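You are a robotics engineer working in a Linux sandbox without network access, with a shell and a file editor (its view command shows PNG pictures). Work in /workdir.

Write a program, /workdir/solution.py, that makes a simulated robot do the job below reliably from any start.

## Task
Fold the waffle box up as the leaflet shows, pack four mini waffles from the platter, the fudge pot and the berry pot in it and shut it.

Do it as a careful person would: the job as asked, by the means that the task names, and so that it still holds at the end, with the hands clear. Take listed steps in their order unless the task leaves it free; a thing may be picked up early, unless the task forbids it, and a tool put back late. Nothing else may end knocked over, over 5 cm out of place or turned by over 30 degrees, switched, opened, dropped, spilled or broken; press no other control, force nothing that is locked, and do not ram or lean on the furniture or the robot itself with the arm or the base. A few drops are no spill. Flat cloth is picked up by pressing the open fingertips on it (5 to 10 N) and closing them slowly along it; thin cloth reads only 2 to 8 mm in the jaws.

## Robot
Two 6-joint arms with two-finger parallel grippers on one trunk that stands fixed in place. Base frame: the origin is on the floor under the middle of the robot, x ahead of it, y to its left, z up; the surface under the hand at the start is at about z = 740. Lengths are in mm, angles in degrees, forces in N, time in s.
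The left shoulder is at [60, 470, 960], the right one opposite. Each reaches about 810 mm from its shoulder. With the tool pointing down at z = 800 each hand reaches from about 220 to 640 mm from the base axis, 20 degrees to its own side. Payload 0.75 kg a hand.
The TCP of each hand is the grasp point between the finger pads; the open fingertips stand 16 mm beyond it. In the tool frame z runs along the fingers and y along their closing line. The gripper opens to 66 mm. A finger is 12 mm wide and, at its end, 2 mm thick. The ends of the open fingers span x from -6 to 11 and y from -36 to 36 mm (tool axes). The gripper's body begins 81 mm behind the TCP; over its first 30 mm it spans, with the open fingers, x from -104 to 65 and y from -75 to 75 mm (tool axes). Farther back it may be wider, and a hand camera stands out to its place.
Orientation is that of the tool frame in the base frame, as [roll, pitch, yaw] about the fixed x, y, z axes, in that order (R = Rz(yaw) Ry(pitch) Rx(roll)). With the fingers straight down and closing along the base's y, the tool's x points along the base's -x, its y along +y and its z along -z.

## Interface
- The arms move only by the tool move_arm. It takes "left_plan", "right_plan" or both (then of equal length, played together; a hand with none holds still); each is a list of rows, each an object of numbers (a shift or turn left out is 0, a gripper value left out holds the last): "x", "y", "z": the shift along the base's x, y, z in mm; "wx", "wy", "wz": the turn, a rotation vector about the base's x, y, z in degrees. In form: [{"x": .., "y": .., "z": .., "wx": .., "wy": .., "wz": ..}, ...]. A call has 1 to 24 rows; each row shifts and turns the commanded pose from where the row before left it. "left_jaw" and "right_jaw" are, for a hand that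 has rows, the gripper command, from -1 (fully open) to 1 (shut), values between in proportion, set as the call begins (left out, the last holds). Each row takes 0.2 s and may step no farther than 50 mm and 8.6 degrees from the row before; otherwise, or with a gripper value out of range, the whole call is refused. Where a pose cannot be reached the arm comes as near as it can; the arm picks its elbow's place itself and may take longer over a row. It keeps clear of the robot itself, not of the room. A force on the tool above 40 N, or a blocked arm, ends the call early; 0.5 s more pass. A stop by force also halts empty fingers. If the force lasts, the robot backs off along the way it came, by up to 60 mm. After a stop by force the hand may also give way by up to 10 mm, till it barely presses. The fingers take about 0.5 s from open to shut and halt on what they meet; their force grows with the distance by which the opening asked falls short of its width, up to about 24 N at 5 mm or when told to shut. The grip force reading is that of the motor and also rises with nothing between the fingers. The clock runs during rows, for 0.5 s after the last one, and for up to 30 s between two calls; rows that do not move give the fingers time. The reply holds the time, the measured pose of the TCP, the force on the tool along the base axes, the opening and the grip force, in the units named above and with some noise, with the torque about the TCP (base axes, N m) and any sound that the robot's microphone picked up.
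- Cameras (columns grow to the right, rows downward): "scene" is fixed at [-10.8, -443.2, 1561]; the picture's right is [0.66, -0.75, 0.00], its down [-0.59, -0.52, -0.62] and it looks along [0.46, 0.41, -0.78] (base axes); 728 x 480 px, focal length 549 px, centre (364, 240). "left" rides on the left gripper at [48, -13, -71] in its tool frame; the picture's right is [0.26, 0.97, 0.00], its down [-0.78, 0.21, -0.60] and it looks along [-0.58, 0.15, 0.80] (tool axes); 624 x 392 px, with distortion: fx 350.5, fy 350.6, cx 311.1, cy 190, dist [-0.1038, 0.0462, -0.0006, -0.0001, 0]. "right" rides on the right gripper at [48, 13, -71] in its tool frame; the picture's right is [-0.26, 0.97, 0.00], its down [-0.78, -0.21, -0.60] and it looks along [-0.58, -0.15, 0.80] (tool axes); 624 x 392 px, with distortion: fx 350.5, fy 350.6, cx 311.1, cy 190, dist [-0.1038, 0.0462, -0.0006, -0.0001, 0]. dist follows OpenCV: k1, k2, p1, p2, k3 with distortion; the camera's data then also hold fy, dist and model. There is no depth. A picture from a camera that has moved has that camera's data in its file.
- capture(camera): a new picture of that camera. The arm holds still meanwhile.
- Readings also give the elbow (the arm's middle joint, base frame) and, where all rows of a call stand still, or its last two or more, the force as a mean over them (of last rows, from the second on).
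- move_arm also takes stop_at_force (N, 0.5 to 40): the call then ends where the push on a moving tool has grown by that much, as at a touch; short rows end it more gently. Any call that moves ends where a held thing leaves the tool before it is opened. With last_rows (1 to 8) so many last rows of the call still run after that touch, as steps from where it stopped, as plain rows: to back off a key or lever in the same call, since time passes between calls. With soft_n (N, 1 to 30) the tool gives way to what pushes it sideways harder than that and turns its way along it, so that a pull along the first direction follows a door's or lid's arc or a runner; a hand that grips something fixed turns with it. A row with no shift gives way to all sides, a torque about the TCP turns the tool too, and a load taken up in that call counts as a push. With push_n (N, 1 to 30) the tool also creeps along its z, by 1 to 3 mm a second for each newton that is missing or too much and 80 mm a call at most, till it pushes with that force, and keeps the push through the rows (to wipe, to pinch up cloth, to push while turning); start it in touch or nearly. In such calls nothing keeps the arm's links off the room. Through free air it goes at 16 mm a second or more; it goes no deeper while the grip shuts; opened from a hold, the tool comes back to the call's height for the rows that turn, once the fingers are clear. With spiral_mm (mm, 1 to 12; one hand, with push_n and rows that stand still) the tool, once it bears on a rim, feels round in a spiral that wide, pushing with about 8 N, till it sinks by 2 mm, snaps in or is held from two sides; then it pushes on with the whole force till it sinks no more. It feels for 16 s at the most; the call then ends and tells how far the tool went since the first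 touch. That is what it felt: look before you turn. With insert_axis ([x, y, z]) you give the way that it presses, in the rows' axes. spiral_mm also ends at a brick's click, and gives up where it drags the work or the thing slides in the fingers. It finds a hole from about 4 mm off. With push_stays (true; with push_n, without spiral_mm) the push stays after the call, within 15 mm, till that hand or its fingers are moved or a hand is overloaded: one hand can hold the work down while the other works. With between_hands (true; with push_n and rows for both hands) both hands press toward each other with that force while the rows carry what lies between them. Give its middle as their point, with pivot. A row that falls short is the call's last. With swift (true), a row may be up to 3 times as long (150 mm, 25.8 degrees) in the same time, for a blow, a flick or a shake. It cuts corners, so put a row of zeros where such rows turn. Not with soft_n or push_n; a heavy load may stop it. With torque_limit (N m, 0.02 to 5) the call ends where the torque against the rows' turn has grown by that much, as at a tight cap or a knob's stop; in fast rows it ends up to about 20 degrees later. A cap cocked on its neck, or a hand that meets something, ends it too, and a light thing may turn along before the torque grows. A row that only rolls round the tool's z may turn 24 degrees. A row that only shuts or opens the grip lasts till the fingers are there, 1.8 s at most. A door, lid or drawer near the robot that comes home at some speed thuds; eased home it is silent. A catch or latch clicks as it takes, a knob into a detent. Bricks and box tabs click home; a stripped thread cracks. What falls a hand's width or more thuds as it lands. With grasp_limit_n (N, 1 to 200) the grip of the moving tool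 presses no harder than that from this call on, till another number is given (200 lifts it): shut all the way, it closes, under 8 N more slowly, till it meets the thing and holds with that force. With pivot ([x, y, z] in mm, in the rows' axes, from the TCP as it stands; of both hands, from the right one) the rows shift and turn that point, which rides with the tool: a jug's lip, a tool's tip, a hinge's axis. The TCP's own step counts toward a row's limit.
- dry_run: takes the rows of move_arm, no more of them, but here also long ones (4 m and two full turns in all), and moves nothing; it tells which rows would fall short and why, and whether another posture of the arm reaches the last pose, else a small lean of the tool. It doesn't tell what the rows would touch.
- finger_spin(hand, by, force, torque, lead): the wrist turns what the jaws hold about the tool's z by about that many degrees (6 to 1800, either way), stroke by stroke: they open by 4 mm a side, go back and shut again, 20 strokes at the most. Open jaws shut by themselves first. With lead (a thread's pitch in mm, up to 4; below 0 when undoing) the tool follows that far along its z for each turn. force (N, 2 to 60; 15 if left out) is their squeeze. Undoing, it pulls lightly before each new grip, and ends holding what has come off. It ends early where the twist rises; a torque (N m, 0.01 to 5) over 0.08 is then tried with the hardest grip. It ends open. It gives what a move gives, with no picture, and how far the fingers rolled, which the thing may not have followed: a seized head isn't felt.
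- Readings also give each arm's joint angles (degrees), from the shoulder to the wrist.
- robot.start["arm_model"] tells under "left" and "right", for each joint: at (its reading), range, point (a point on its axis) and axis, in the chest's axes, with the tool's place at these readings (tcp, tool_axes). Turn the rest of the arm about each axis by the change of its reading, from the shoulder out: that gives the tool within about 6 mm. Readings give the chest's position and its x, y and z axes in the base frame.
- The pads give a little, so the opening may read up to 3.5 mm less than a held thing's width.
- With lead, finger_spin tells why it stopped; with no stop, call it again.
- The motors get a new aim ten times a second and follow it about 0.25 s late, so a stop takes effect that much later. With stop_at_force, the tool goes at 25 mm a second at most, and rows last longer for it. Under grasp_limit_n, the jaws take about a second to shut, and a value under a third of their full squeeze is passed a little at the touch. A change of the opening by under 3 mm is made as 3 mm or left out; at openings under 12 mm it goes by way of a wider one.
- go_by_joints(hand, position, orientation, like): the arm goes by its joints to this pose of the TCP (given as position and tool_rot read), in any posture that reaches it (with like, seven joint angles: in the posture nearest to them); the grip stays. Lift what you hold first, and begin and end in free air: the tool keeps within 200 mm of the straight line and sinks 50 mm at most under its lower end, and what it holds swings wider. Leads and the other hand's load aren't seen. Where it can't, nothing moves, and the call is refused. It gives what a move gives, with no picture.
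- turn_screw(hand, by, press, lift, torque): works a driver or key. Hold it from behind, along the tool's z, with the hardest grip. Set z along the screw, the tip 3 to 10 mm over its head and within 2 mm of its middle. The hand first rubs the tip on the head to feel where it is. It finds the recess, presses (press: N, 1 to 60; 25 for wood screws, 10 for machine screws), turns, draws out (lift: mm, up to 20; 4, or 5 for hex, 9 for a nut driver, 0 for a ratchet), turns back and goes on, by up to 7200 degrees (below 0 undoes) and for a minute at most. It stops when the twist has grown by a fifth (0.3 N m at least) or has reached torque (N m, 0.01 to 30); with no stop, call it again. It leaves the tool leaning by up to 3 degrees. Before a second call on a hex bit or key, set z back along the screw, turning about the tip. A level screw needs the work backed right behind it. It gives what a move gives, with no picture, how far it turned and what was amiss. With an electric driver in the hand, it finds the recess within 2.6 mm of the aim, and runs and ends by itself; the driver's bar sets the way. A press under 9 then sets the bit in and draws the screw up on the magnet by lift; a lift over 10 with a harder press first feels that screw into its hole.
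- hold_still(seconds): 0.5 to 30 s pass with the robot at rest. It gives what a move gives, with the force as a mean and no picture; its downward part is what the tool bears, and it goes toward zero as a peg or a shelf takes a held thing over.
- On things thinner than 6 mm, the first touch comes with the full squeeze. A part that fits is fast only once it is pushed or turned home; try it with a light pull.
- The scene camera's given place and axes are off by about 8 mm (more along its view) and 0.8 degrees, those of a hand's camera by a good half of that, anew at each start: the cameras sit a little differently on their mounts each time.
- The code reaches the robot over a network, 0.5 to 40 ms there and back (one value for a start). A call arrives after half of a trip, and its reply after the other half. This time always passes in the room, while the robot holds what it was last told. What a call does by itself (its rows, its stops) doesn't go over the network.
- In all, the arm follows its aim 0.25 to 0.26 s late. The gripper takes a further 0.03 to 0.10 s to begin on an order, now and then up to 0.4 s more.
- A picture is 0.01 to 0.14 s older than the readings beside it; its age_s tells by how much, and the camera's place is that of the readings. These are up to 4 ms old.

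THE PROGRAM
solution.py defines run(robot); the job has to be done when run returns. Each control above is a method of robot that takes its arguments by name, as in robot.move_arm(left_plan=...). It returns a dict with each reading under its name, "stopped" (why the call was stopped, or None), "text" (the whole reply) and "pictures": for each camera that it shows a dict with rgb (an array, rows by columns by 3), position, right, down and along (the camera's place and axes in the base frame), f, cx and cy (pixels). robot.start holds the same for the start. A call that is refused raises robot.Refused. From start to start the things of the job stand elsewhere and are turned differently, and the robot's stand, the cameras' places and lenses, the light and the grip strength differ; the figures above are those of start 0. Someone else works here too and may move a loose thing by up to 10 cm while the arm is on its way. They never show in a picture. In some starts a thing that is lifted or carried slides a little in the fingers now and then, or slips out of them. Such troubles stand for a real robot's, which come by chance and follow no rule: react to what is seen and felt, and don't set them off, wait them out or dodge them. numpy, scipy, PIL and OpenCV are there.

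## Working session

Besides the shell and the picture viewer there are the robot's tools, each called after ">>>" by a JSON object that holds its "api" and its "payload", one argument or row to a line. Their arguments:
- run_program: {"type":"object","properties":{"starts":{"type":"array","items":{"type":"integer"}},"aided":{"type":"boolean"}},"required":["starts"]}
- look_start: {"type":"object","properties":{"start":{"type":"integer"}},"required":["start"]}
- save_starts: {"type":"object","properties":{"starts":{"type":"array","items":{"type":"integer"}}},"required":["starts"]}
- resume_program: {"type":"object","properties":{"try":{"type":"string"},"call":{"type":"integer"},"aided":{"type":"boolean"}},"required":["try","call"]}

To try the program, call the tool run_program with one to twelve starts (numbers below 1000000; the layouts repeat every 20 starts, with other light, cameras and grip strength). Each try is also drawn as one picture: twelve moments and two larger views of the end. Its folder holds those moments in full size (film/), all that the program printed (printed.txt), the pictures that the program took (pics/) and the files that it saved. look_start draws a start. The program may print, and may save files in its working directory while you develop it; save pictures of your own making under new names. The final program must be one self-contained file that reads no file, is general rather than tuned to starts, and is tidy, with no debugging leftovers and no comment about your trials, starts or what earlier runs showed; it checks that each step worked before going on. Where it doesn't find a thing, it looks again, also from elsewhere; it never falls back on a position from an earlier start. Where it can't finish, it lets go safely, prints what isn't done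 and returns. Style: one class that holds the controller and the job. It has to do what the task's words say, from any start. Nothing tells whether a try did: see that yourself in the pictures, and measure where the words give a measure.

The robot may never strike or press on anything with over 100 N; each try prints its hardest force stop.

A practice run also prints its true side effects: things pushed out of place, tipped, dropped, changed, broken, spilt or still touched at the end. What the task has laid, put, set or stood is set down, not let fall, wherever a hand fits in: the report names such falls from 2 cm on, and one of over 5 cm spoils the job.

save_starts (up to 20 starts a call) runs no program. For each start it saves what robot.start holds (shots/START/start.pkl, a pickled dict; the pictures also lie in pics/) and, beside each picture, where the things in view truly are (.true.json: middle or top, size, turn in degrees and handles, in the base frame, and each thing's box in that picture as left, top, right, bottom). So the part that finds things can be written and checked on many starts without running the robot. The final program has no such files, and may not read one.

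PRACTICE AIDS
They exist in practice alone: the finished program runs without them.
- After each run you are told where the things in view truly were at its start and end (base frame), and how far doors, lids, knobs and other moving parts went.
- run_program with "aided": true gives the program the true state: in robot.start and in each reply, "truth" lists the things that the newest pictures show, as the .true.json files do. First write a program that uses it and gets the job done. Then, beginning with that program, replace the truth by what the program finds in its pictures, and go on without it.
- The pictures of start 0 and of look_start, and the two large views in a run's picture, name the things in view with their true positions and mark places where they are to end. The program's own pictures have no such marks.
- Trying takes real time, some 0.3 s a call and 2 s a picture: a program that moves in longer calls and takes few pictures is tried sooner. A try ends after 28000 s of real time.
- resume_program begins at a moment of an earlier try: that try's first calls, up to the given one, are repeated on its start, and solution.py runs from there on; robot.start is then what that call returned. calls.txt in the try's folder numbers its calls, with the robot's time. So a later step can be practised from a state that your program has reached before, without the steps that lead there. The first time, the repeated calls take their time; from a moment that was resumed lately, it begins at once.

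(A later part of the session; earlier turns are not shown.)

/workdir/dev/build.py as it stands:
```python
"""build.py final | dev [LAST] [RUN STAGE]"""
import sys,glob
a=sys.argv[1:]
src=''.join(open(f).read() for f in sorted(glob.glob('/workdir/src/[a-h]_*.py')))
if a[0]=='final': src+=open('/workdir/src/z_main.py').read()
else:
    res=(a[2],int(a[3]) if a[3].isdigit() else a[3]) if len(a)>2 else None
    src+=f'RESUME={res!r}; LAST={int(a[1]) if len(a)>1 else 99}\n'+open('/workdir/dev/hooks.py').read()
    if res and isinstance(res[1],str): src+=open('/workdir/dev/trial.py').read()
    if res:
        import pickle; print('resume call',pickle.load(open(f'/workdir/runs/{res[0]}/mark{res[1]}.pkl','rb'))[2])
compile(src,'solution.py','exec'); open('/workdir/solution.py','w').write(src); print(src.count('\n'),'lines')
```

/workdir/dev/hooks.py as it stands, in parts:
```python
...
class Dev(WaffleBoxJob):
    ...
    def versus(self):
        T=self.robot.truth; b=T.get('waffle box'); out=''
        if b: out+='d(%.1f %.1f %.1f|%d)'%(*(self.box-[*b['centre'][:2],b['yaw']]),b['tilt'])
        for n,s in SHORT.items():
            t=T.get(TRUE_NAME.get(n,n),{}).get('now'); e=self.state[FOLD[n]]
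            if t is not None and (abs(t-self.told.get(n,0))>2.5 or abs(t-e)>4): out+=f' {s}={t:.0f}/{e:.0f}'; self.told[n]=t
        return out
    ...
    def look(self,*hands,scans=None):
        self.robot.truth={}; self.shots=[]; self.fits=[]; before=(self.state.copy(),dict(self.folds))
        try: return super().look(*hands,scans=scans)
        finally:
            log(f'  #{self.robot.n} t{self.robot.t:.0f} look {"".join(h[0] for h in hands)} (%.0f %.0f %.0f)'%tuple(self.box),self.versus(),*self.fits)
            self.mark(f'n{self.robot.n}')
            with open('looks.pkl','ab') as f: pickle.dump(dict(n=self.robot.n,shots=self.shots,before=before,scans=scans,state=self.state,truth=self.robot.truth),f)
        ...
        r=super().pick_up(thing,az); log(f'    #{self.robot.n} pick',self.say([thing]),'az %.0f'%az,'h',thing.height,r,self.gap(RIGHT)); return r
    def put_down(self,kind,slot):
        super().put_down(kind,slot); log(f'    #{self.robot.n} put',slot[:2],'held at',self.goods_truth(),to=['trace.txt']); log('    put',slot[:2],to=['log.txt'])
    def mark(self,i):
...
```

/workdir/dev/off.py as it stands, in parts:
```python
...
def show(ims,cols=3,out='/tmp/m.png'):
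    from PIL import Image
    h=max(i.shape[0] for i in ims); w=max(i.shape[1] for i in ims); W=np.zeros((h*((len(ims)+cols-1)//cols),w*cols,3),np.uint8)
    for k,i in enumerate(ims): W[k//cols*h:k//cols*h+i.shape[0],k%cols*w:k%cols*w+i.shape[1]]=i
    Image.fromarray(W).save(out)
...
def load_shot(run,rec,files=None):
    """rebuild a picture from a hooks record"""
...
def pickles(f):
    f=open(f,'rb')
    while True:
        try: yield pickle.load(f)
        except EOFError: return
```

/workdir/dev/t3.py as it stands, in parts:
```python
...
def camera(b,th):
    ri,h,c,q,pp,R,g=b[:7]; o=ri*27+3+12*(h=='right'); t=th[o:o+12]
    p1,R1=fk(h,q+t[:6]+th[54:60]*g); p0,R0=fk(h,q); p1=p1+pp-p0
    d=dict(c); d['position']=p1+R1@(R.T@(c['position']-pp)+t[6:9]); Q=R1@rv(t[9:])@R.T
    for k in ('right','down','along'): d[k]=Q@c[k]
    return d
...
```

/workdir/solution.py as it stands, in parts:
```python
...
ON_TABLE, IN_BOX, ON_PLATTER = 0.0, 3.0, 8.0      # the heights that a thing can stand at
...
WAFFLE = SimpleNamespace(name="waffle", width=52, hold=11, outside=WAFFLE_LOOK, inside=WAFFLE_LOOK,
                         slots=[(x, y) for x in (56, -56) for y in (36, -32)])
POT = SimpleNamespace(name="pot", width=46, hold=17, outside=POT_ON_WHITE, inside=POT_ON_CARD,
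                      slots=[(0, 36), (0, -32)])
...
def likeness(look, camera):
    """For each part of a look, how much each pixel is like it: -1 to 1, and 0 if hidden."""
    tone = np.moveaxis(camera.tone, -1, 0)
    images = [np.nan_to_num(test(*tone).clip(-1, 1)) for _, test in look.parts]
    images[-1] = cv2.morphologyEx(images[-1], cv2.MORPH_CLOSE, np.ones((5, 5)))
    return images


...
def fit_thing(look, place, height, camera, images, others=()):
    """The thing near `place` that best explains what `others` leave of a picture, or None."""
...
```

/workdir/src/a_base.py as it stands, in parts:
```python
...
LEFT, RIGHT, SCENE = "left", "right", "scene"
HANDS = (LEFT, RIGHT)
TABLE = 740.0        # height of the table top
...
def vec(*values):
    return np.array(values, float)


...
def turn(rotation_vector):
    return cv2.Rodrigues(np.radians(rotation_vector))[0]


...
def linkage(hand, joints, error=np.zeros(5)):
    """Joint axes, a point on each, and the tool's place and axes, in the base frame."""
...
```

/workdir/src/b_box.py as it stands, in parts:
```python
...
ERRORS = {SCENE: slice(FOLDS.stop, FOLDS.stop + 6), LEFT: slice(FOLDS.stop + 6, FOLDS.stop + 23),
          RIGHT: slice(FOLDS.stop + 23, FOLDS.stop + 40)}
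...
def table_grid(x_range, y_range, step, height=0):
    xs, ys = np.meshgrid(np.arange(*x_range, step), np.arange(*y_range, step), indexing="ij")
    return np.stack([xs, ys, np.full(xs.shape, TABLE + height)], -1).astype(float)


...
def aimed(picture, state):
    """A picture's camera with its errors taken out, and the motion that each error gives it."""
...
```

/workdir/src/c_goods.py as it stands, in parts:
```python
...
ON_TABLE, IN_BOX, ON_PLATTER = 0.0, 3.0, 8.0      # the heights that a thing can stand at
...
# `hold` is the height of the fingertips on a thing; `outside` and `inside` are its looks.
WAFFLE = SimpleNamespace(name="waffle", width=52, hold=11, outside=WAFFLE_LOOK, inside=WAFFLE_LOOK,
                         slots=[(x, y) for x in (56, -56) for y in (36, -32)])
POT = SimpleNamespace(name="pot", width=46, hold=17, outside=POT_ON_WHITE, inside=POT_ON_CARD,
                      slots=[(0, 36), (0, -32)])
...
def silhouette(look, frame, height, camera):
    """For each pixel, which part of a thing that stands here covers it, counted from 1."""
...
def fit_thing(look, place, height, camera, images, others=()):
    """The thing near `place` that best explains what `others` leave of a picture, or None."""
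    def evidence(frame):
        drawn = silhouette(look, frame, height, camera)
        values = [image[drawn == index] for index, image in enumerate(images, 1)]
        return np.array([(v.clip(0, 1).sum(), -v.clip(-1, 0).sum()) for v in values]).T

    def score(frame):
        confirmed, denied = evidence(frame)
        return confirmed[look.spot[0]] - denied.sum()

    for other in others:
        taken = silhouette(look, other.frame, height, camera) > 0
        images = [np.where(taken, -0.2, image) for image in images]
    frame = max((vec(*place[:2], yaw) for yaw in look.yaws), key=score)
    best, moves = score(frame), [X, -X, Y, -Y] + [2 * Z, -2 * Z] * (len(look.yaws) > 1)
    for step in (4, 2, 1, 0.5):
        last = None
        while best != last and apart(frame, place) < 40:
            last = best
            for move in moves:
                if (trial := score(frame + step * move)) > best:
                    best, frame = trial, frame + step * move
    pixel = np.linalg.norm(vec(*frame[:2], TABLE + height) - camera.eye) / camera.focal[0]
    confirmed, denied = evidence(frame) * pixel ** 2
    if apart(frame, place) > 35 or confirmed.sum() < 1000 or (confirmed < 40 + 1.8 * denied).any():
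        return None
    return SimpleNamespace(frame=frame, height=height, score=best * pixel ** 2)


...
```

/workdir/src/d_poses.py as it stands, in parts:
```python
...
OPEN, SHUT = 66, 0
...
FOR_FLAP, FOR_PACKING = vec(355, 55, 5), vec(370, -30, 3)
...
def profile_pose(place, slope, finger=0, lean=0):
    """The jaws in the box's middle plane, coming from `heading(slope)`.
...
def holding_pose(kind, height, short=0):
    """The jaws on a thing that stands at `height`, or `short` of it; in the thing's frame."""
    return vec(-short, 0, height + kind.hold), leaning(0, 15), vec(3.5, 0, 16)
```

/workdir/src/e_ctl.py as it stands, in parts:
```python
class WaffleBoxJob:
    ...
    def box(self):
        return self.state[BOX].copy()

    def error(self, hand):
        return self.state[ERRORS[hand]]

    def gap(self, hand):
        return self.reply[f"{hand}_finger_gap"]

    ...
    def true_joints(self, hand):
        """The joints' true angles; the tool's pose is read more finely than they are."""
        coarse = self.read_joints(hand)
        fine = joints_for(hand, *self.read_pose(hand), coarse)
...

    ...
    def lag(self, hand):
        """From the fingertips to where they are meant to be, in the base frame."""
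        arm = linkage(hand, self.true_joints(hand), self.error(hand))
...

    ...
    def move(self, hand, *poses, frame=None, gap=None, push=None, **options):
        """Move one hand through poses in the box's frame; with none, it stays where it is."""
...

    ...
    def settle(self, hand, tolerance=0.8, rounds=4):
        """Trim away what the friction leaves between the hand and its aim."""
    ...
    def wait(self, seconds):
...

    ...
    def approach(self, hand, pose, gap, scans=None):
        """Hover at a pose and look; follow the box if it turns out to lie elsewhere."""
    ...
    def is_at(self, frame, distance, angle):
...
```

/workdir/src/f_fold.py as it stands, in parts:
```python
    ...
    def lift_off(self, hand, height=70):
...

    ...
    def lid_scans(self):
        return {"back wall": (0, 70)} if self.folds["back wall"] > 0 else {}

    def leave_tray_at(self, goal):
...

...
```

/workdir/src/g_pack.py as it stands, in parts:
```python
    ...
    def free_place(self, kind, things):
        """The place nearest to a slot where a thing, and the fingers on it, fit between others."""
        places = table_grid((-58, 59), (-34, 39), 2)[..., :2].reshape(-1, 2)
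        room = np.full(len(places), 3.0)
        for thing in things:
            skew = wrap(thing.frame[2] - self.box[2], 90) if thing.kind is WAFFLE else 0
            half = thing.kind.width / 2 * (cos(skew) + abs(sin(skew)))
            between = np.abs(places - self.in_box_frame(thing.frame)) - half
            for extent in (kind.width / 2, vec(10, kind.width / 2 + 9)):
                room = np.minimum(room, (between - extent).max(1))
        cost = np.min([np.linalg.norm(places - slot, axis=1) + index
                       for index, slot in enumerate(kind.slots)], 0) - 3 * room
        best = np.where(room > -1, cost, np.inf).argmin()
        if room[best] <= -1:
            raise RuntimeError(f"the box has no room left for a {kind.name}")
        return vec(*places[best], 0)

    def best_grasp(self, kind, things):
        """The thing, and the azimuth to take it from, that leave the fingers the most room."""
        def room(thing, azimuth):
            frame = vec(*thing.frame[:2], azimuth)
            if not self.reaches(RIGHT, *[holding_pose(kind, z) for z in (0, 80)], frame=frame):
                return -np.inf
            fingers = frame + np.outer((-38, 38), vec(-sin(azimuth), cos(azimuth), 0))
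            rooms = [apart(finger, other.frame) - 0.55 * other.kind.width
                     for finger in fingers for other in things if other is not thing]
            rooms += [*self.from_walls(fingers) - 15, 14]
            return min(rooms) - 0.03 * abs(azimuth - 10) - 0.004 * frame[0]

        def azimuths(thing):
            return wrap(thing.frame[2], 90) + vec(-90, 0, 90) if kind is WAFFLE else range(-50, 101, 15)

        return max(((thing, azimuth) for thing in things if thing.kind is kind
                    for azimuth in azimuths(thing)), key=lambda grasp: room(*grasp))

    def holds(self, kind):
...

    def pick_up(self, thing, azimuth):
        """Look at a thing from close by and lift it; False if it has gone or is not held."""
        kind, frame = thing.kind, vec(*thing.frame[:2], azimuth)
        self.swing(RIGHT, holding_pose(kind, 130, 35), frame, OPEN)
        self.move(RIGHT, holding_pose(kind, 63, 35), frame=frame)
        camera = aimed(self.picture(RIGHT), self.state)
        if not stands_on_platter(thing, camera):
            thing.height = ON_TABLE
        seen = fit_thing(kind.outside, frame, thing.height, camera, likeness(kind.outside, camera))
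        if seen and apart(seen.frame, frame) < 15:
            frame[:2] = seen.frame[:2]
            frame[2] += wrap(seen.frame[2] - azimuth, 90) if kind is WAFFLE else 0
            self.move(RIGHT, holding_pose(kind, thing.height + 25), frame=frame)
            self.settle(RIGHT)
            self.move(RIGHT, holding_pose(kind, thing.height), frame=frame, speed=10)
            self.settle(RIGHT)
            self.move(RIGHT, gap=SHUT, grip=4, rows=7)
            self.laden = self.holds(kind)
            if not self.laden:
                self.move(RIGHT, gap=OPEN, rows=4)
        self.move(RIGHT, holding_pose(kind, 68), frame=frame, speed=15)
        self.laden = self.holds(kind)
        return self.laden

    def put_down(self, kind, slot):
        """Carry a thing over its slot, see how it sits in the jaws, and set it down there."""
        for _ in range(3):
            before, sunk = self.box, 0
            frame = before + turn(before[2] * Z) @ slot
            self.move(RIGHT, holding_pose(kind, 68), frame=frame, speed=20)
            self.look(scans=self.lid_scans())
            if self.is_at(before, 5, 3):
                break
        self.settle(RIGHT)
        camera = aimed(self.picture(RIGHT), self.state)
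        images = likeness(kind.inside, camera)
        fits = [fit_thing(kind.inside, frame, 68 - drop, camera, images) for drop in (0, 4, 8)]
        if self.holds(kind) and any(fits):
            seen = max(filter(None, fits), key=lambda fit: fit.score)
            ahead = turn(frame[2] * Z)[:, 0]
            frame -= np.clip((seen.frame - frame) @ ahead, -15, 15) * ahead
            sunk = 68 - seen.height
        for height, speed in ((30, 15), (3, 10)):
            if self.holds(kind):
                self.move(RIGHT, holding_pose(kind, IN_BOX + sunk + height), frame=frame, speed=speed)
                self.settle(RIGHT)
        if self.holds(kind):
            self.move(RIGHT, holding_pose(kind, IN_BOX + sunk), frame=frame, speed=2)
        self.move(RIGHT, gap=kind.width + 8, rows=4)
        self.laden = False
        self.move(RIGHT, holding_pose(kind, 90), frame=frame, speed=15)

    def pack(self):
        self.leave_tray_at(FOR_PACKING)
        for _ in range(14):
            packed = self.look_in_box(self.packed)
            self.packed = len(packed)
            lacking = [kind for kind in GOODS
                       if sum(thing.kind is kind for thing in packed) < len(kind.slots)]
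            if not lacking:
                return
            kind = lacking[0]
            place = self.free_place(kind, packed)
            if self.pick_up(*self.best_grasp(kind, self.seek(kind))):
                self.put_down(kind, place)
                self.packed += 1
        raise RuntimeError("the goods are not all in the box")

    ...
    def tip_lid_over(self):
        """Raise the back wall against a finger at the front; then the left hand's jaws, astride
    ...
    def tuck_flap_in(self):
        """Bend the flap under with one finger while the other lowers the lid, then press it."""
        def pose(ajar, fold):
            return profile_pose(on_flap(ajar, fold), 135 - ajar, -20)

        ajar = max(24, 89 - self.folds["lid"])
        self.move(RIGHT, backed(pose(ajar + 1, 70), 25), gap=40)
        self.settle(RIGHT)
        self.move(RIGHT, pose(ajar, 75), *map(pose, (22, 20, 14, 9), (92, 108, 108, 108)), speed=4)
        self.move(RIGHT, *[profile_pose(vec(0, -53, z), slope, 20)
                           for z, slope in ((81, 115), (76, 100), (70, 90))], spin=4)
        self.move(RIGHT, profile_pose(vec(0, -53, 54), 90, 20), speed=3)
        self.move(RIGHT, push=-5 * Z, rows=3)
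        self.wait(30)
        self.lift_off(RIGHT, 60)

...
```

View /workdir/runs/098_start2/film.png

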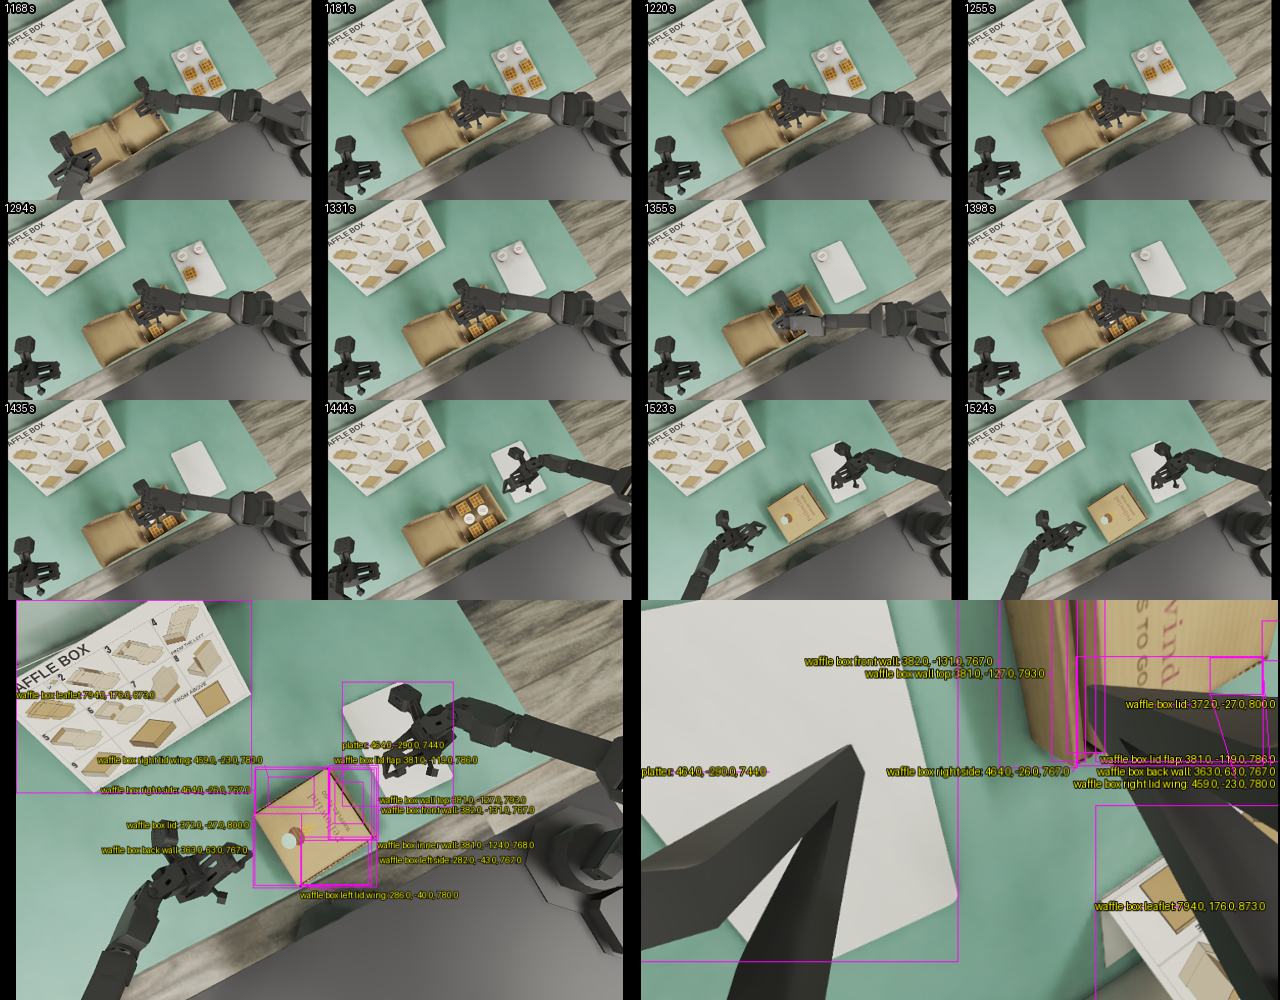

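```bash
cd /workdir; cat > dev/p6.py <<'E'
from off import *
run=sys.argv[1]
for r in pickles(f'/workdir/runs/{run}/shots.pkl'):
    if r['name']=='right' and r['by'] in('put_down','pick_up'):
        p=load_shot(run,r); st=r['state']; cam=aimed(p,st); B=turn(st[2]*Z)
        arm=linkage('right',r['joints']+st[ERRORS['right']][5:11],st[ERRORS['right']]); tip=arm.tcp+arm.tool@vec(3.5,0,16)
        b=[t for t in r['truth'] if t['name']=='waffle box']; 
        if b: g=np.r_[st[:2]-b[0]['centre'][:2],0]
        T=min([t for t in r['truth'] if 'mini' in t['name'] or 'pot' in t['name']],key=lambda t:np.linalg.norm(vec(*t['centre'])-tip-(r['by']=='pick_up')*vec(35,0,-50)))
        kind=POT if 'pot' in T['name'] else WAFFLE; c=vec(*T['centre'])+g
        if r['by']=='put_down':
            im=likeness(kind.inside,cam); out=''
            for drop in (-3,0,3,6):
                f=fit_thing(kind.inside,tip,tip[2]-TABLE-kind.hold-drop,cam,im)
                out+=f' | {drop}:'+('none' if not f else '%.1f %.1f s%d'%(*((np.r_[f.frame[:2],0]-tip)@B)[:2],f.score))
            print(r['n'],kind.name,'true rel tip',(c-tip)@B,out)
        else:
            f=fit_thing(kind.outside,c,ON_PLATTER,cam,likeness(kind.outside,cam))
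            print(r['n'],'   pick err',f and ((np.r_[f.frame[:2],0]-c)@B)[:2])
E
python3 dev/p6.py 098_start2; grep -o '"size": [^]]*]' shots/2/pics/*scene*.true.json shots/7/pics/*scene*.true.json shots/13/pics/*scene*.true.json | grep -E "\[(4|5)[0-9]\.[0-9]+, (4|5)" | head -20
```

```text
546    pick err [-3.02 -0.32]
564 waffle true rel tip [ 2.85 -0.48 -0.65]  | -3:-0.4 2.0 s1090 | 0:2.0 -0.1 s1303 | 3:3.1 2.3 s1524 | 6:5.1 0.7 s1707
585    pick err [-4.49  0.27]
597 waffle true rel tip [ 2.8  -0.09 -2.56]  | -3:-0.9 1.1 s1168 | 0:0.1 2.0 s1348 | 3:1.6 1.4 s1548 | 6:3.9 -1.2 s1766
618    pick err [-4.49  0.27]
634 waffle true rel tip [ 3.54 -1.9  -5.46]  | -3:-0.2 -3.5 s1865 | 0:1.9 -2.1 s1988 | 3:2.3 -3.2 s2091 | 6:3.9 -2.2 s2206
655    pick err [-3.52 -0.29]
672 waffle true rel tip [ 1.12 -1.14 -0.73]  | -3:-1.2 5.1 s1903 | 0:0.2 4.0 s2011 | 3:1.9 -2.1 s2085 | 6:4.0 -0.7 s2264
690    pick err [-5.58 -1.16]
708 pot true rel tip [ 2.08 -0.2  -1.13]  | -3:-2.4 1.2 s1336 | 0:-0.5 0.5 s1484 | 3:2.0 -0.6 s1544 | 6:3.4 -1.2 s1534
729    pick err [-4.11 -1.75]
751    pick err [-4.55 -0.73]
767 pot true rel tip [ 3.63 -0.28 -1.75]  | -3:-1.4 1.6 s1045 | 0:1.0 -0.1 s1199 | 3:3.0 -0.7 s1222 | 6:4.9 -1.3 s1213
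shots/2/pics/000_scene.true.json:"size": [52.0, 52.0, 20.0]
shots/2/pics/000_scene.true.json:"size": [52.0, 52.0, 20.0]
shots/2/pics/000_scene.true.json:"size": [52.0, 52.0, 20.0]
shots/2/pics/000_scene.true.json:"size": [52.0, 52.0, 20.0]
shots/2/pics/000_scene.true.json:"size": [46.0, 46.0, 32.0]
shots/2/pics/000_scene.true.json:"size": [46.0, 46.0, 32.0]
shots/7/pics/000_scene.true.json:"size": [52.0, 52.0, 20.0]
shots/7/pics/000_scene.true.json:"size": [52.0, 52.0, 20.0]
shots/7/pics/000_scene.true.json:"size": [52.0, 52.0, 20.0]
shots/7/pics/000_scene.true.json:"size": [52.0, 52.0, 20.0]
shots/7/pics/000_scene.true.json:"size": [46.0, 46.0, 32.0]
shots/7/pics/000_scene.true.json:"size": [46.0, 46.0, 32.0]
shots/13/pics/000_scene.true.json:"size": [52.0, 52.0, 20.0]
shots/13/pics/000_scene.true.json:"size": [52.0, 52.0, 20.0]
shots/13/pics/000_scene.true.json:"size": [52.0, 52.0, 20.0]
shots/13/pics/000_scene.true.json:"size": [52.0, 52.0, 20.0]
shots/13/pics/000_scene.true.json:"size": [46.0, 46.0, 32.0]
shots/13/pics/000_scene.true.json:"size": [46.0, 46.0, 32.0]
```

```bash
cd /workdir && sed -i 's/score=best \* pixel \*\* 2)/score=best)/' src/c_goods.py && sed -i 's/for drop in (-3,0,3,6):/for drop in (-4,-2,0,2,4,6,8,10):/; s/%.1f %.1f s%d.%(\*((np.r_\[f.frame\[:2\],0\]-tip)@B)\[:2\],f.score))/%.1f s%.1f'"'"'%(((np.r_[f.frame[:2],0]-tip)@B)[0],f.score\/1000))/' dev/p6.py && python3 dev/p6.py 098_start2 | grep -v pick; cat > dev/p7.py <<'E'
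from off import *
run=sys.argv[1]; ims=[]
for r in pickles(f'/workdir/runs/{run}/shots.pkl'):
    if r['name']=='right' and r['n'] in map(int,sys.argv[2:]):
        p=load_shot(run,r); st=r['state']; cam=aimed(p,st)
        arm=linkage('right',r['joints']+st[ERRORS['right']][5:11],st[ERRORS['right']]); tip=arm.tcp+arm.tool@vec(3.5,0,16)
        T=min([t for t in r['truth'] if 'mini' in t['name'] or 'pot' in t['name']],key=lambda t:np.linalg.norm(vec(*t['centre'])-tip))
        kind=POT if 'pot' in T['name'] else WAFFLE; im=likeness(kind.inside,cam); h=T['centre'][2]-TABLE-(16 if kind is POT else 10)
        f=fit_thing(kind.inside,tip,h,cam,im); d=silhouette(kind.inside,f.frame,h,cam)
        o=p.rgb.copy(); e=cv2.morphologyEx(d,cv2.MORPH_GRADIENT,np.ones((2,2)))>0; o[e]=(255,0,0)
        v=np.uint8(np.dstack([im[-1]*127+128]*3)); v[e]=(255,0,0); ims+=[o[:260,100:520],v[:260,100:520]]
show(ims,2)
E
python3 dev/p7.py 098_start2 564 634 708
```

```text
564 waffle true rel tip [ 2.85 -0.48 -0.65]  | -4:-0.9 s11.6 | -2:0.1 s12.5 | 0:2.0 s13.3 | 2:2.6 s14.4 | 4:4.0 s15.1 | 6:5.1 s15.6 | 8:6.0 s16.1 | 10:7.0 s16.5
597 waffle true rel tip [ 2.8  -0.09 -2.56]  | -4:-1.9 s12.6 | -2:-0.4 s13.5 | 0:0.1 s14.3 | 2:0.6 s15.1 | 4:2.6 s15.8 | 6:3.9 s16.4 | 8:5.0 s16.9 | 10:6.5 s17.3
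634 waffle true rel tip [ 3.54 -1.9  -5.46]  | -4:0.4 s20.3 | -2:0.8 s20.3 | 0:1.9 s20.2 | 2:1.8 s20.2 | 4:3.4 s20.2 | 6:3.9 s20.2 | 8:4.9 s20.2 | 10:5.9 s20.1
672 waffle true rel tip [ 1.12 -1.14 -0.73]  | -4:-1.7 s21.3 | -2:-0.7 s21.2 | 0:0.2 s21.1 | 2:1.2 s20.9 | 4:2.1 s20.5 | 6:4.0 s20.8 | 8:3.9 s21.1 | 10:4.9 s21.4
708 pot true rel tip [ 2.08 -0.2  -1.13]  | -4:-3.4 s13.5 | -2:-1.9 s14.1 | 0:-0.5 s14.4 | 2:1.0 s14.3 | 4:2.4 s13.7 | 6:3.4 s13.1 | 8:4.9 s12.7 | 10:6.4 s12.2
767 pot true rel tip [ 3.63 -0.28 -1.75]  | -4:-1.9 s10.5 | -2:-0.4 s11.0 | 0:1.0 s11.4 | 2:2.5 s11.2 | 4:4.0 s10.7 | 6:4.9 s10.2 | 8:6.4 s9.9 | 10:7.9 s9.5
```

View /tmp/m.png

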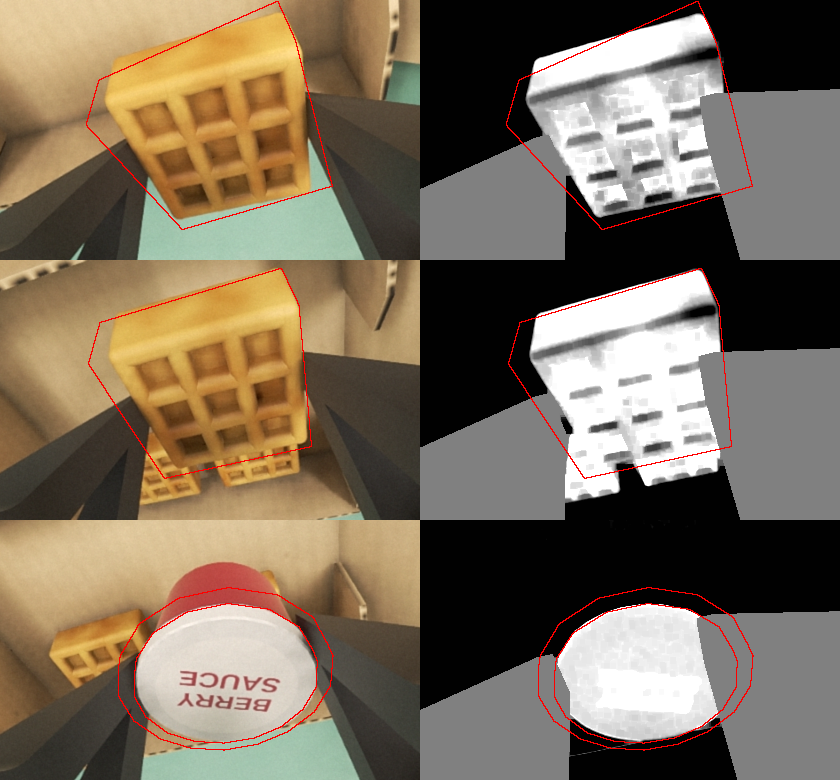

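```bash
cd /workdir && python3 - <<'E'
p='src/c_goods.py'; s=open(p).read()
s=s.replace('width=52, hold=11,','width=52, hold=7,').replace('width=46, hold=17,','width=46, hold=12,').replace("for x in (56, -56)","for x in (52, -52)")
s=s.replace('''    return SimpleNamespace(frame=frame, height=height, score=best)
''','''    redness = np.nanmedian(camera.tone[silhouette(look, frame, height, camera) == 1, 0])
    return SimpleNamespace(frame=frame, height=height, redness=redness)
''')
open(p,'w').write(s)
p='src/g_pack.py'; s=open(p).read()
s=s.replace("table_grid((-58, 59), (-34, 39), 2)","table_grid((-54, 55), (-34, 39), 2)")
old=s[s.index("    def put_down("):s.index("    def pack(self)")]
new='''    def put_down(self, kind, place):
        """Carry a thing to a place in the box and set it down there."""
        for _ in range(3):
            before = self.box
            frame = before + turn(before[2] * Z) @ place
            self.move(RIGHT, holding_pose(kind, 64), frame=frame, speed=20)
            self.look(scans=self.lid_scans())
            if self.is_at(before, 5, 3):
                break
        for height, speed in ((34, 15), (6, 10), (1.5, 3)):
            if self.holds(kind):
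                self.move(RIGHT, holding_pose(kind, IN_BOX + height), frame=frame, speed=speed)
                self.settle(RIGHT, 1.2, 2)
        self.move(RIGHT, gap=kind.width + 7, rows=4)
        self.laden = False
        self.move(RIGHT, holding_pose(kind, 90), frame=frame, speed=15)

'''
s=s.replace(old,new)
s=s.replace("self.move(RIGHT, holding_pose(kind, 68), frame=frame, speed=15)\n        self.laden","self.move(RIGHT, holding_pose(kind, 64), frame=frame, speed=15)\n        self.laden")
s=s.replace("holding_pose(kind, 63, 35)","holding_pose(kind, 67, 35)").replace("thing.height + 25","thing.height + 30")
s=s.replace('''        return max(((thing, azimuth) for thing in things if thing.kind is kind
                    for azimuth in azimuths(thing)), key=lambda grasp: room(*grasp))
''','''        choice = [thing for thing in things if thing.kind is kind]
        if kind is POT:
            choice = [min(choice, key=lambda pot: pot.redness)]  # the fudge before the berries
        return max(((thing, azimuth) for thing in choice for azimuth in azimuths(thing)),
                   key=lambda grasp: room(*grasp))
''')
old=s[s.index("        self.move(RIGHT, profile_pose(vec(0, -53, 54), 90, 20), speed=3)"):]
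new='''
    def press_lid(self):
        self.move(RIGHT, profile_pose(vec(0, -53, 70), 90, 20), gap=40)
        self.move(RIGHT, profile_pose(vec(0, -53, 54), 90, 20), speed=3)
        self.move(RIGHT, push=-5 * Z, rows=3)
        self.wait(30)
        short = -self.lag(RIGHT)[2]
        self.lift_off(RIGHT, 60)
        if short > 4:
            raise RuntimeError("something keeps the lid from going down")

    def shut(self):
        if self.folds["back wall"] + self.folds["lid"] < 168:
            self.leave_tray_at(FOR_PACKING)
            self.tip_lid_over()
            self.tuck_flap_in()
            self.folds.update({"back wall": 88, "lid": 92, "flap": 88})
            self.press_lid()
            self.move(LEFT, profile_pose(vec(0, 115, 45), 50, 33), speed=4)
            self.move(LEFT, profile_pose(vec(0, 190, 130), 50, 33))
        else:
            self.approach(RIGHT, profile_pose(vec(0, -53, 130), 90, 20), 40)
            self.press_lid()
        self.move(RIGHT, profile_pose(vec(0, -190, 130), 115), gap=OPEN)
        self.look(*HANDS, scans={"lid": (40, 96)})
        if self.folds["back wall"] + self.folds["lid"] < 176:
            raise RuntimeError("the lid does not stay down")
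'''
s=s.replace(old,new)
open(p,'w').write(s)
p='src/f_fold.py'; s=open(p).read()
s=s.replace('''return {"back wall": (0, 70)} if self.folds["back wall"] > 0 else {}''','''return {"back wall": (0, 92)} if self.folds["back wall"] > 0 else {}''')
open(p,'w').write(s)
p='dev/hooks.py'; s=open(p).read()
s=s.replace("    def put_down(self,kind,slot):\n","""    def held(self):
        a=linkage(RIGHT,self.true_joints(RIGHT),self.error(RIGHT)); tip=a.tcp+a.tool@vec(3.5,0,16)
        T=[t for t in self.robot.things if 'mini' in t['name'] or 'pot' in t['name']]
        if not T: return ''
        t=min(T,key=lambda t:np.linalg.norm(vec(*t['centre'])-tip))
        return ' held(%.0f %.0f %.0f|%d) g%.0f'%(*((vec(*t['centre'])+np.r_[self.gauge,0]-tip)@turn(self.box[2]*Z)),t['tilt'],self.gap(RIGHT))
    def put_down(self,kind,slot):
""")
s=s.replace("self.versus(),*self.fits)","self.versus(),*self.fits,self.held() if self.laden else '')")
open(p,'w').write(s)
E
python3 dev/build.py dev
```

```text
1762 lines
```

>>> {"api": "run_program", "payload": {
  "starts": [1,3,4,6,7,8,9,10,11,14,15,16],
  "aided": true
}}

```text
start 1: the program ran to its end; ended at 1220 s after 568 calls; force stops 0; side effects: none; picture: runs/099_start1/film.png
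truly, at the start (base frame, mm): waffle box middle [486.0, 53.0, 741.0], turned -7.0 degrees; mini waffle middle [416.0, -368.0, 758.0], turned -79.0 degrees; waffle box inside top [486.0, 55.0, 743.0], turned -7.0 degrees; mini waffle middle [479.0, -266.0, 758.0], turned -78.0 degrees; mini waffle middle [499.0, -348.0, 758.0], turned -73.0 degrees; mini waffle middle [395.0, -287.0, 758.0], turned -74.0 degrees; fudge pot middle [562.0, -245.0, 764.0], turned -67.0 degrees; berry pot middle [582.0, -327.0, 764.0], turned -87.0 degrees; waffle box left front ear middle [355.0, -55.0, 741.0], turned to -0.0 degrees (shut 90.0, open 0.0); waffle box left side middle [369.0, 66.0, 741.0], turned to 0.0 degrees (shut 90.0, open 0.0); waffle box front wall middle [472.0, -69.0, 741.0], turned to -0.0 degrees (shut 90.0, open 0.0); waffle box wall top middle [468.0, -97.0, 741.0], turned to -0.0 degrees (shut 90.0, open 0.0); waffle box inner wall middle [465.0, -126.0, 741.0], turned to 0.0 degrees (shut 90.0, open 0.0); waffle box left back ear middle [383.0, 187.0, 741.0], turned to 0.0 degrees (shut 90.0, open 0.0); platter middle [488.0, -307.0, 744.0], turned -76.0 degrees; waffle box back wall middle [500.0, 174.0, 741.0], turned to -0.0 degrees (shut 90.0, open 0.0)
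truly, at the end (base frame, mm): waffle box middle [398.0, 55.0, 741.0], turned -16.0 degrees; mini waffle middle [416.0, -368.0, 758.0], turned -79.0 degrees; waffle box inside top [399.0, 57.0, 743.0], turned -16.0 degrees; mini waffle middle [479.0, -266.0, 758.0], turned -78.0 degrees; mini waffle middle [499.0, -348.0, 758.0], turned -73.0 degrees; mini waffle middle [395.0, -287.0, 758.0], turned -74.0 degrees; fudge pot middle [562.0, -245.0, 764.0], turned -67.0 degrees; berry pot middle [582.0, -327.0, 764.0], turned -87.0 degrees; waffle box lid flap middle [483.0, 356.0, 878.0], turned to -4.5 degrees (shut 90.0, open 0.0); waffle box left lid wing middle [371.0, 280.0, 838.0], turned to 90.3 degrees (shut 90.0, open 0.0); waffle box lid middle [457.0, 264.0, 819.0], turned to -1.1 degrees (shut 90.0, open 0.0); platter middle [488.0, -307.0, 744.0], turned -76.0 degrees; waffle box right lid wing middle [561.0, 238.0, 821.0], turned to 0.1 degrees (shut 90.0, open 0.0); waffle box left back ear middle [363.0, 163.0, 767.0], turned to 87.5 degrees (shut 90.0, open 0.0); waffle box back wall middle [430.0, 169.0, 756.0], turned to 33.5 degrees (shut 90.0, open 0.0); waffle box right back ear middle [485.0, 129.0, 767.0], turned to 87.5 degrees (shut 90.0, open 0.0)
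truly, parts that move: waffle box left front ear turns from 90 (shut) to 0 (open) degrees: -0 at the start, -17.4 to 146.5 on the way, 89.6 at the end; waffle box left side turns from 90 (shut) to 0 (open) degrees: 0 at the start, 0 to 143.8 on the way, 89.9 at the end; waffle box front wall turns from 90 (shut) to 0 (open) degrees: -0 at the start, -0.2 to 90.7 on the way, 89.5 at the end; waffle box wall top turns from 90 (shut) to 0 (open) degrees: -0 at the start, -0 to 97.3 on the way, 84 at the end; waffle box inner wall turns from 90 (shut) to 0 (open) degrees: 0 at the start, -0.8 to 109.4 on the way, 95.2 at the end; waffle box left back ear turns from 90 (shut) to 0 (open) degrees: 0 at the start, -17.7 to 147.1 on the way, 87.5 at the end; waffle box back wall turns from 90 (shut) to 0 (open) degrees: -0 at the start, -1 to 36.1 on the way, 33.5 at the end; waffle box left lid wing turns from 90 (shut) to 0 (open) degrees: 0 at the start, -2.5 to 150.8 on the way, 90.3 at the end
While trying to fold the near wing in: the near wing springs back too far.
While trying to fold the near wing in: the near wing springs back too far.
While trying to fold the near wing in: the near wing springs back too far.
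While trying to fold the near wing in: the near wing springs back too far.
GAVE UP 10 fold the near wing in

start 3: the program ran to its end; ended at 1479 s after 813 calls; force stops 3, the hardest at 51 N; side effects: none; picture: runs/099_start3/film.png
truly, at the start (base frame, mm): waffle box middle [473.0, 55.0, 741.0], turned -14.0 degrees; mini waffle middle [399.0, -221.0, 758.0], turned -96.0 degrees; waffle box inside top [473.0, 56.0, 743.0], turned -14.0 degrees; mini waffle middle [387.0, -305.0, 758.0], turned -101.0 degrees; mini waffle middle [472.0, -317.0, 758.0], turned -95.0 degrees; mini waffle middle [484.0, -234.0, 758.0], turned -100.0 degrees; fudge pot middle [569.0, -246.0, 764.0], turned -89.0 degrees; berry pot middle [557.0, -329.0, 764.0], turned -109.0 degrees; waffle box left side middle [359.0, 84.0, 741.0], turned to 0.0 degrees (shut 90.0, open 0.0); waffle box left front ear middle [329.0, -35.0, 741.0], turned to -0.0 degrees (shut 90.0, open 0.0); platter middle [477.0, -275.0, 744.0], turned -98.0 degrees; waffle box front wall middle [442.0, -64.0, 741.0], turned to -0.0 degrees (shut 90.0, open 0.0); waffle box wall top middle [435.0, -92.0, 741.0], turned to -0.0 degrees (shut 90.0, open 0.0); waffle box inner wall middle [428.0, -119.0, 741.0], turned to 0.0 degrees (shut 90.0, open 0.0); waffle box left back ear middle [389.0, 202.0, 741.0], turned to 0.0 degrees (shut 90.0, open 0.0); waffle box back wall middle [503.0, 173.0, 741.0], turned to -0.0 degrees (shut 90.0, open 0.0)
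truly, at the end (base frame, mm): waffle box middle [394.0, -48.0, 741.0], turned 2.0 degrees; mini waffle middle [445.0, -11.0, 753.0], turned -88.0 degrees; waffle box inside top [394.0, -46.0, 743.0], turned 2.0 degrees; mini waffle middle [447.0, -82.0, 753.0], turned -88.0 degrees; mini waffle middle [342.0, -16.0, 753.0], turned -88.0 degrees; mini waffle middle [344.0, -88.0, 753.0], turned -88.0 degrees; fudge pot middle [398.0, -81.0, 759.0], turned -97.0 degrees; berry pot middle [391.0, -14.0, 759.0], turned -116.0 degrees; platter middle [477.0, -275.0, 744.0], turned -98.0 degrees; waffle box wall top middle [398.0, -141.0, 793.0], turned to 87.8 degrees (shut 90.0, open 0.0); waffle box front wall middle [398.0, -144.0, 767.0], turned to 89.4 degrees (shut 90.0, open 0.0); waffle box inner wall middle [398.0, -137.0, 768.0], turned to 91.4 degrees (shut 90.0, open 0.0); waffle box lid middle [390.0, 47.0, 868.0], turned to 56.8 degrees (shut 90.0, open 0.0); waffle box left lid wing middle [303.0, 23.0, 865.0], turned to 89.5 degrees (shut 90.0, open 0.0); waffle box lid flap middle [392.0, 1.0, 969.0], turned to 23.1 degrees (shut 90.0, open 0.0); waffle box back wall middle [389.0, 64.0, 762.0], turned to 53.6 degrees (shut 90.0, open 0.0)
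truly, parts that move: waffle box left side turns from 90 (shut) to 0 (open) degrees: 0 at the start, 0 to 143.6 on the way, 90.4 at the end; waffle box left front ear turns from 90 (shut) to 0 (open) degrees: -0 at the start, -17 to 145.6 on the way, 89.6 at the end; waffle box front wall turns from 90 (shut) to 0 (open) degrees: -0 at the start, -0.2 to 90.6 on the way, 89.4 at the end; waffle box wall top turns from 90 (shut) to 0 (open) degrees: -0 at the start, -0 to 98.9 on the way, 87.8 at the end; waffle box inner wall turns from 90 (shut) to 0 (open) degrees: 0 at the start, -1.4 to 109.2 on the way, 91.4 at the end; waffle box left back ear turns from 90 (shut) to 0 (open) degrees: 0 at the start, -17.3 to 146.6 on the way, 90 at the end; waffle box back wall turns from 90 (shut) to 0 (open) degrees: -0 at the start, -1.1 to 90.5 on the way, 53.6 at the end; waffle box left lid wing turns from 90 (shut) to 0 (open) degrees: 0 at the start, -1.8 to 150.2 on the way, 89.5 at the end
While trying to shut the box: the box is not seen as it should be.
While trying to shut the box: stopped in row 1 (left hand): the force on the tool passed its limit at 51 N (the readings are from after the stop); the commanded pose is now the measured one.
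While trying to shut the box: stopped in row 1 (left hand): the force on the tool passed its limit at 43 N (the readings are from after the stop); the commanded pose is now the measured one.
While trying to shut the box: stopped in row 1 (left hand): the force on the tool passed its limit at 42 N (the readings are from after the stop); the commanded pose is now the measured one.
GAVE UP 14 shut the box

start 4: the program ran to its end; ended at 845 s after 441 calls; force stops 3, the hardest at 42 N; side effects: none; picture: runs/099_start4/film.png
truly, at the start (base frame, mm): waffle box middle [448.0, 82.0, 741.0], turned -8.0 degrees; mini waffle middle [487.0, -230.0, 758.0], turned -97.0 degrees; waffle box inside top [448.0, 84.0, 743.0], turned -8.0 degrees; mini waffle middle [393.0, -305.0, 758.0], turned -98.0 degrees; mini waffle middle [401.0, -221.0, 758.0], turned -93.0 degrees; mini waffle middle [479.0, -313.0, 758.0], turned -92.0 degrees; fudge pot middle [573.0, -238.0, 764.0], turned -86.0 degrees; berry pot middle [565.0, -321.0, 764.0], turned -106.0 degrees; waffle box left side middle [332.0, 99.0, 741.0], turned to 0.0 degrees (shut 90.0, open 0.0); waffle box left front ear middle [314.0, -22.0, 741.0], turned to -0.0 degrees (shut 90.0, open 0.0); platter middle [482.0, -271.0, 744.0], turned -95.0 degrees; waffle box front wall middle [430.0, -39.0, 741.0], turned to -0.0 degrees (shut 90.0, open 0.0); waffle box wall top middle [426.0, -68.0, 741.0], turned to -0.0 degrees (shut 90.0, open 0.0); waffle box inner wall middle [421.0, -96.0, 741.0], turned to 0.0 degrees (shut 90.0, open 0.0); waffle box left back ear middle [350.0, 219.0, 741.0], turned to 0.0 degrees (shut 90.0, open 0.0); waffle box back wall middle [466.0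, 203.0, 741.0], turned to -0.0 degrees (shut 90.0, open 0.0)
truly, at the end (base frame, mm): waffle box middle [366.0, 77.0, 741.0], turned -8.0 degrees; mini waffle middle [487.0, -230.0, 758.0], turned -97.0 degrees; waffle box inside top [366.0, 79.0, 743.0], turned -8.0 degrees; mini waffle middle [393.0, -305.0, 758.0], turned -98.0 degrees; mini waffle middle [401.0, -221.0, 758.0], turned -93.0 degrees; mini waffle middle [479.0, -313.0, 758.0], turned -92.0 degrees; fudge pot middle [573.0, -238.0, 764.0], turned -86.0 degrees; berry pot middle [565.0, -321.0, 764.0], turned -106.0 degrees; waffle box left lid wing middle [295.0, 333.0, 742.0], turned to 0.1 degrees (shut 90.0, open 0.0); waffle box lid flap middle [417.0, 425.0, 742.0], turned to 0.0 degrees (shut 90.0, open 0.0); waffle box lid middle [400.0, 314.0, 742.0], turned to -0.0 degrees (shut 90.0, open 0.0); waffle box left back ear middle [287.0, 211.0, 767.0], turned to -7.4 degrees (shut 90.0, open 0.0); platter middle [482.0, -271.0, 744.0], turned -95.0 degrees; waffle box right lid wing middle [507.0, 302.0, 742.0], turned to 0.2 degrees (shut 90.0, open 0.0); waffle box back wall middle [384.0, 198.0, 742.0], turned to 0.0 degrees (shut 90.0, open 0.0); waffle box right back ear middle [480.0, 184.0, 767.0], turned to -6.8 degrees (shut 90.0, open 0.0)
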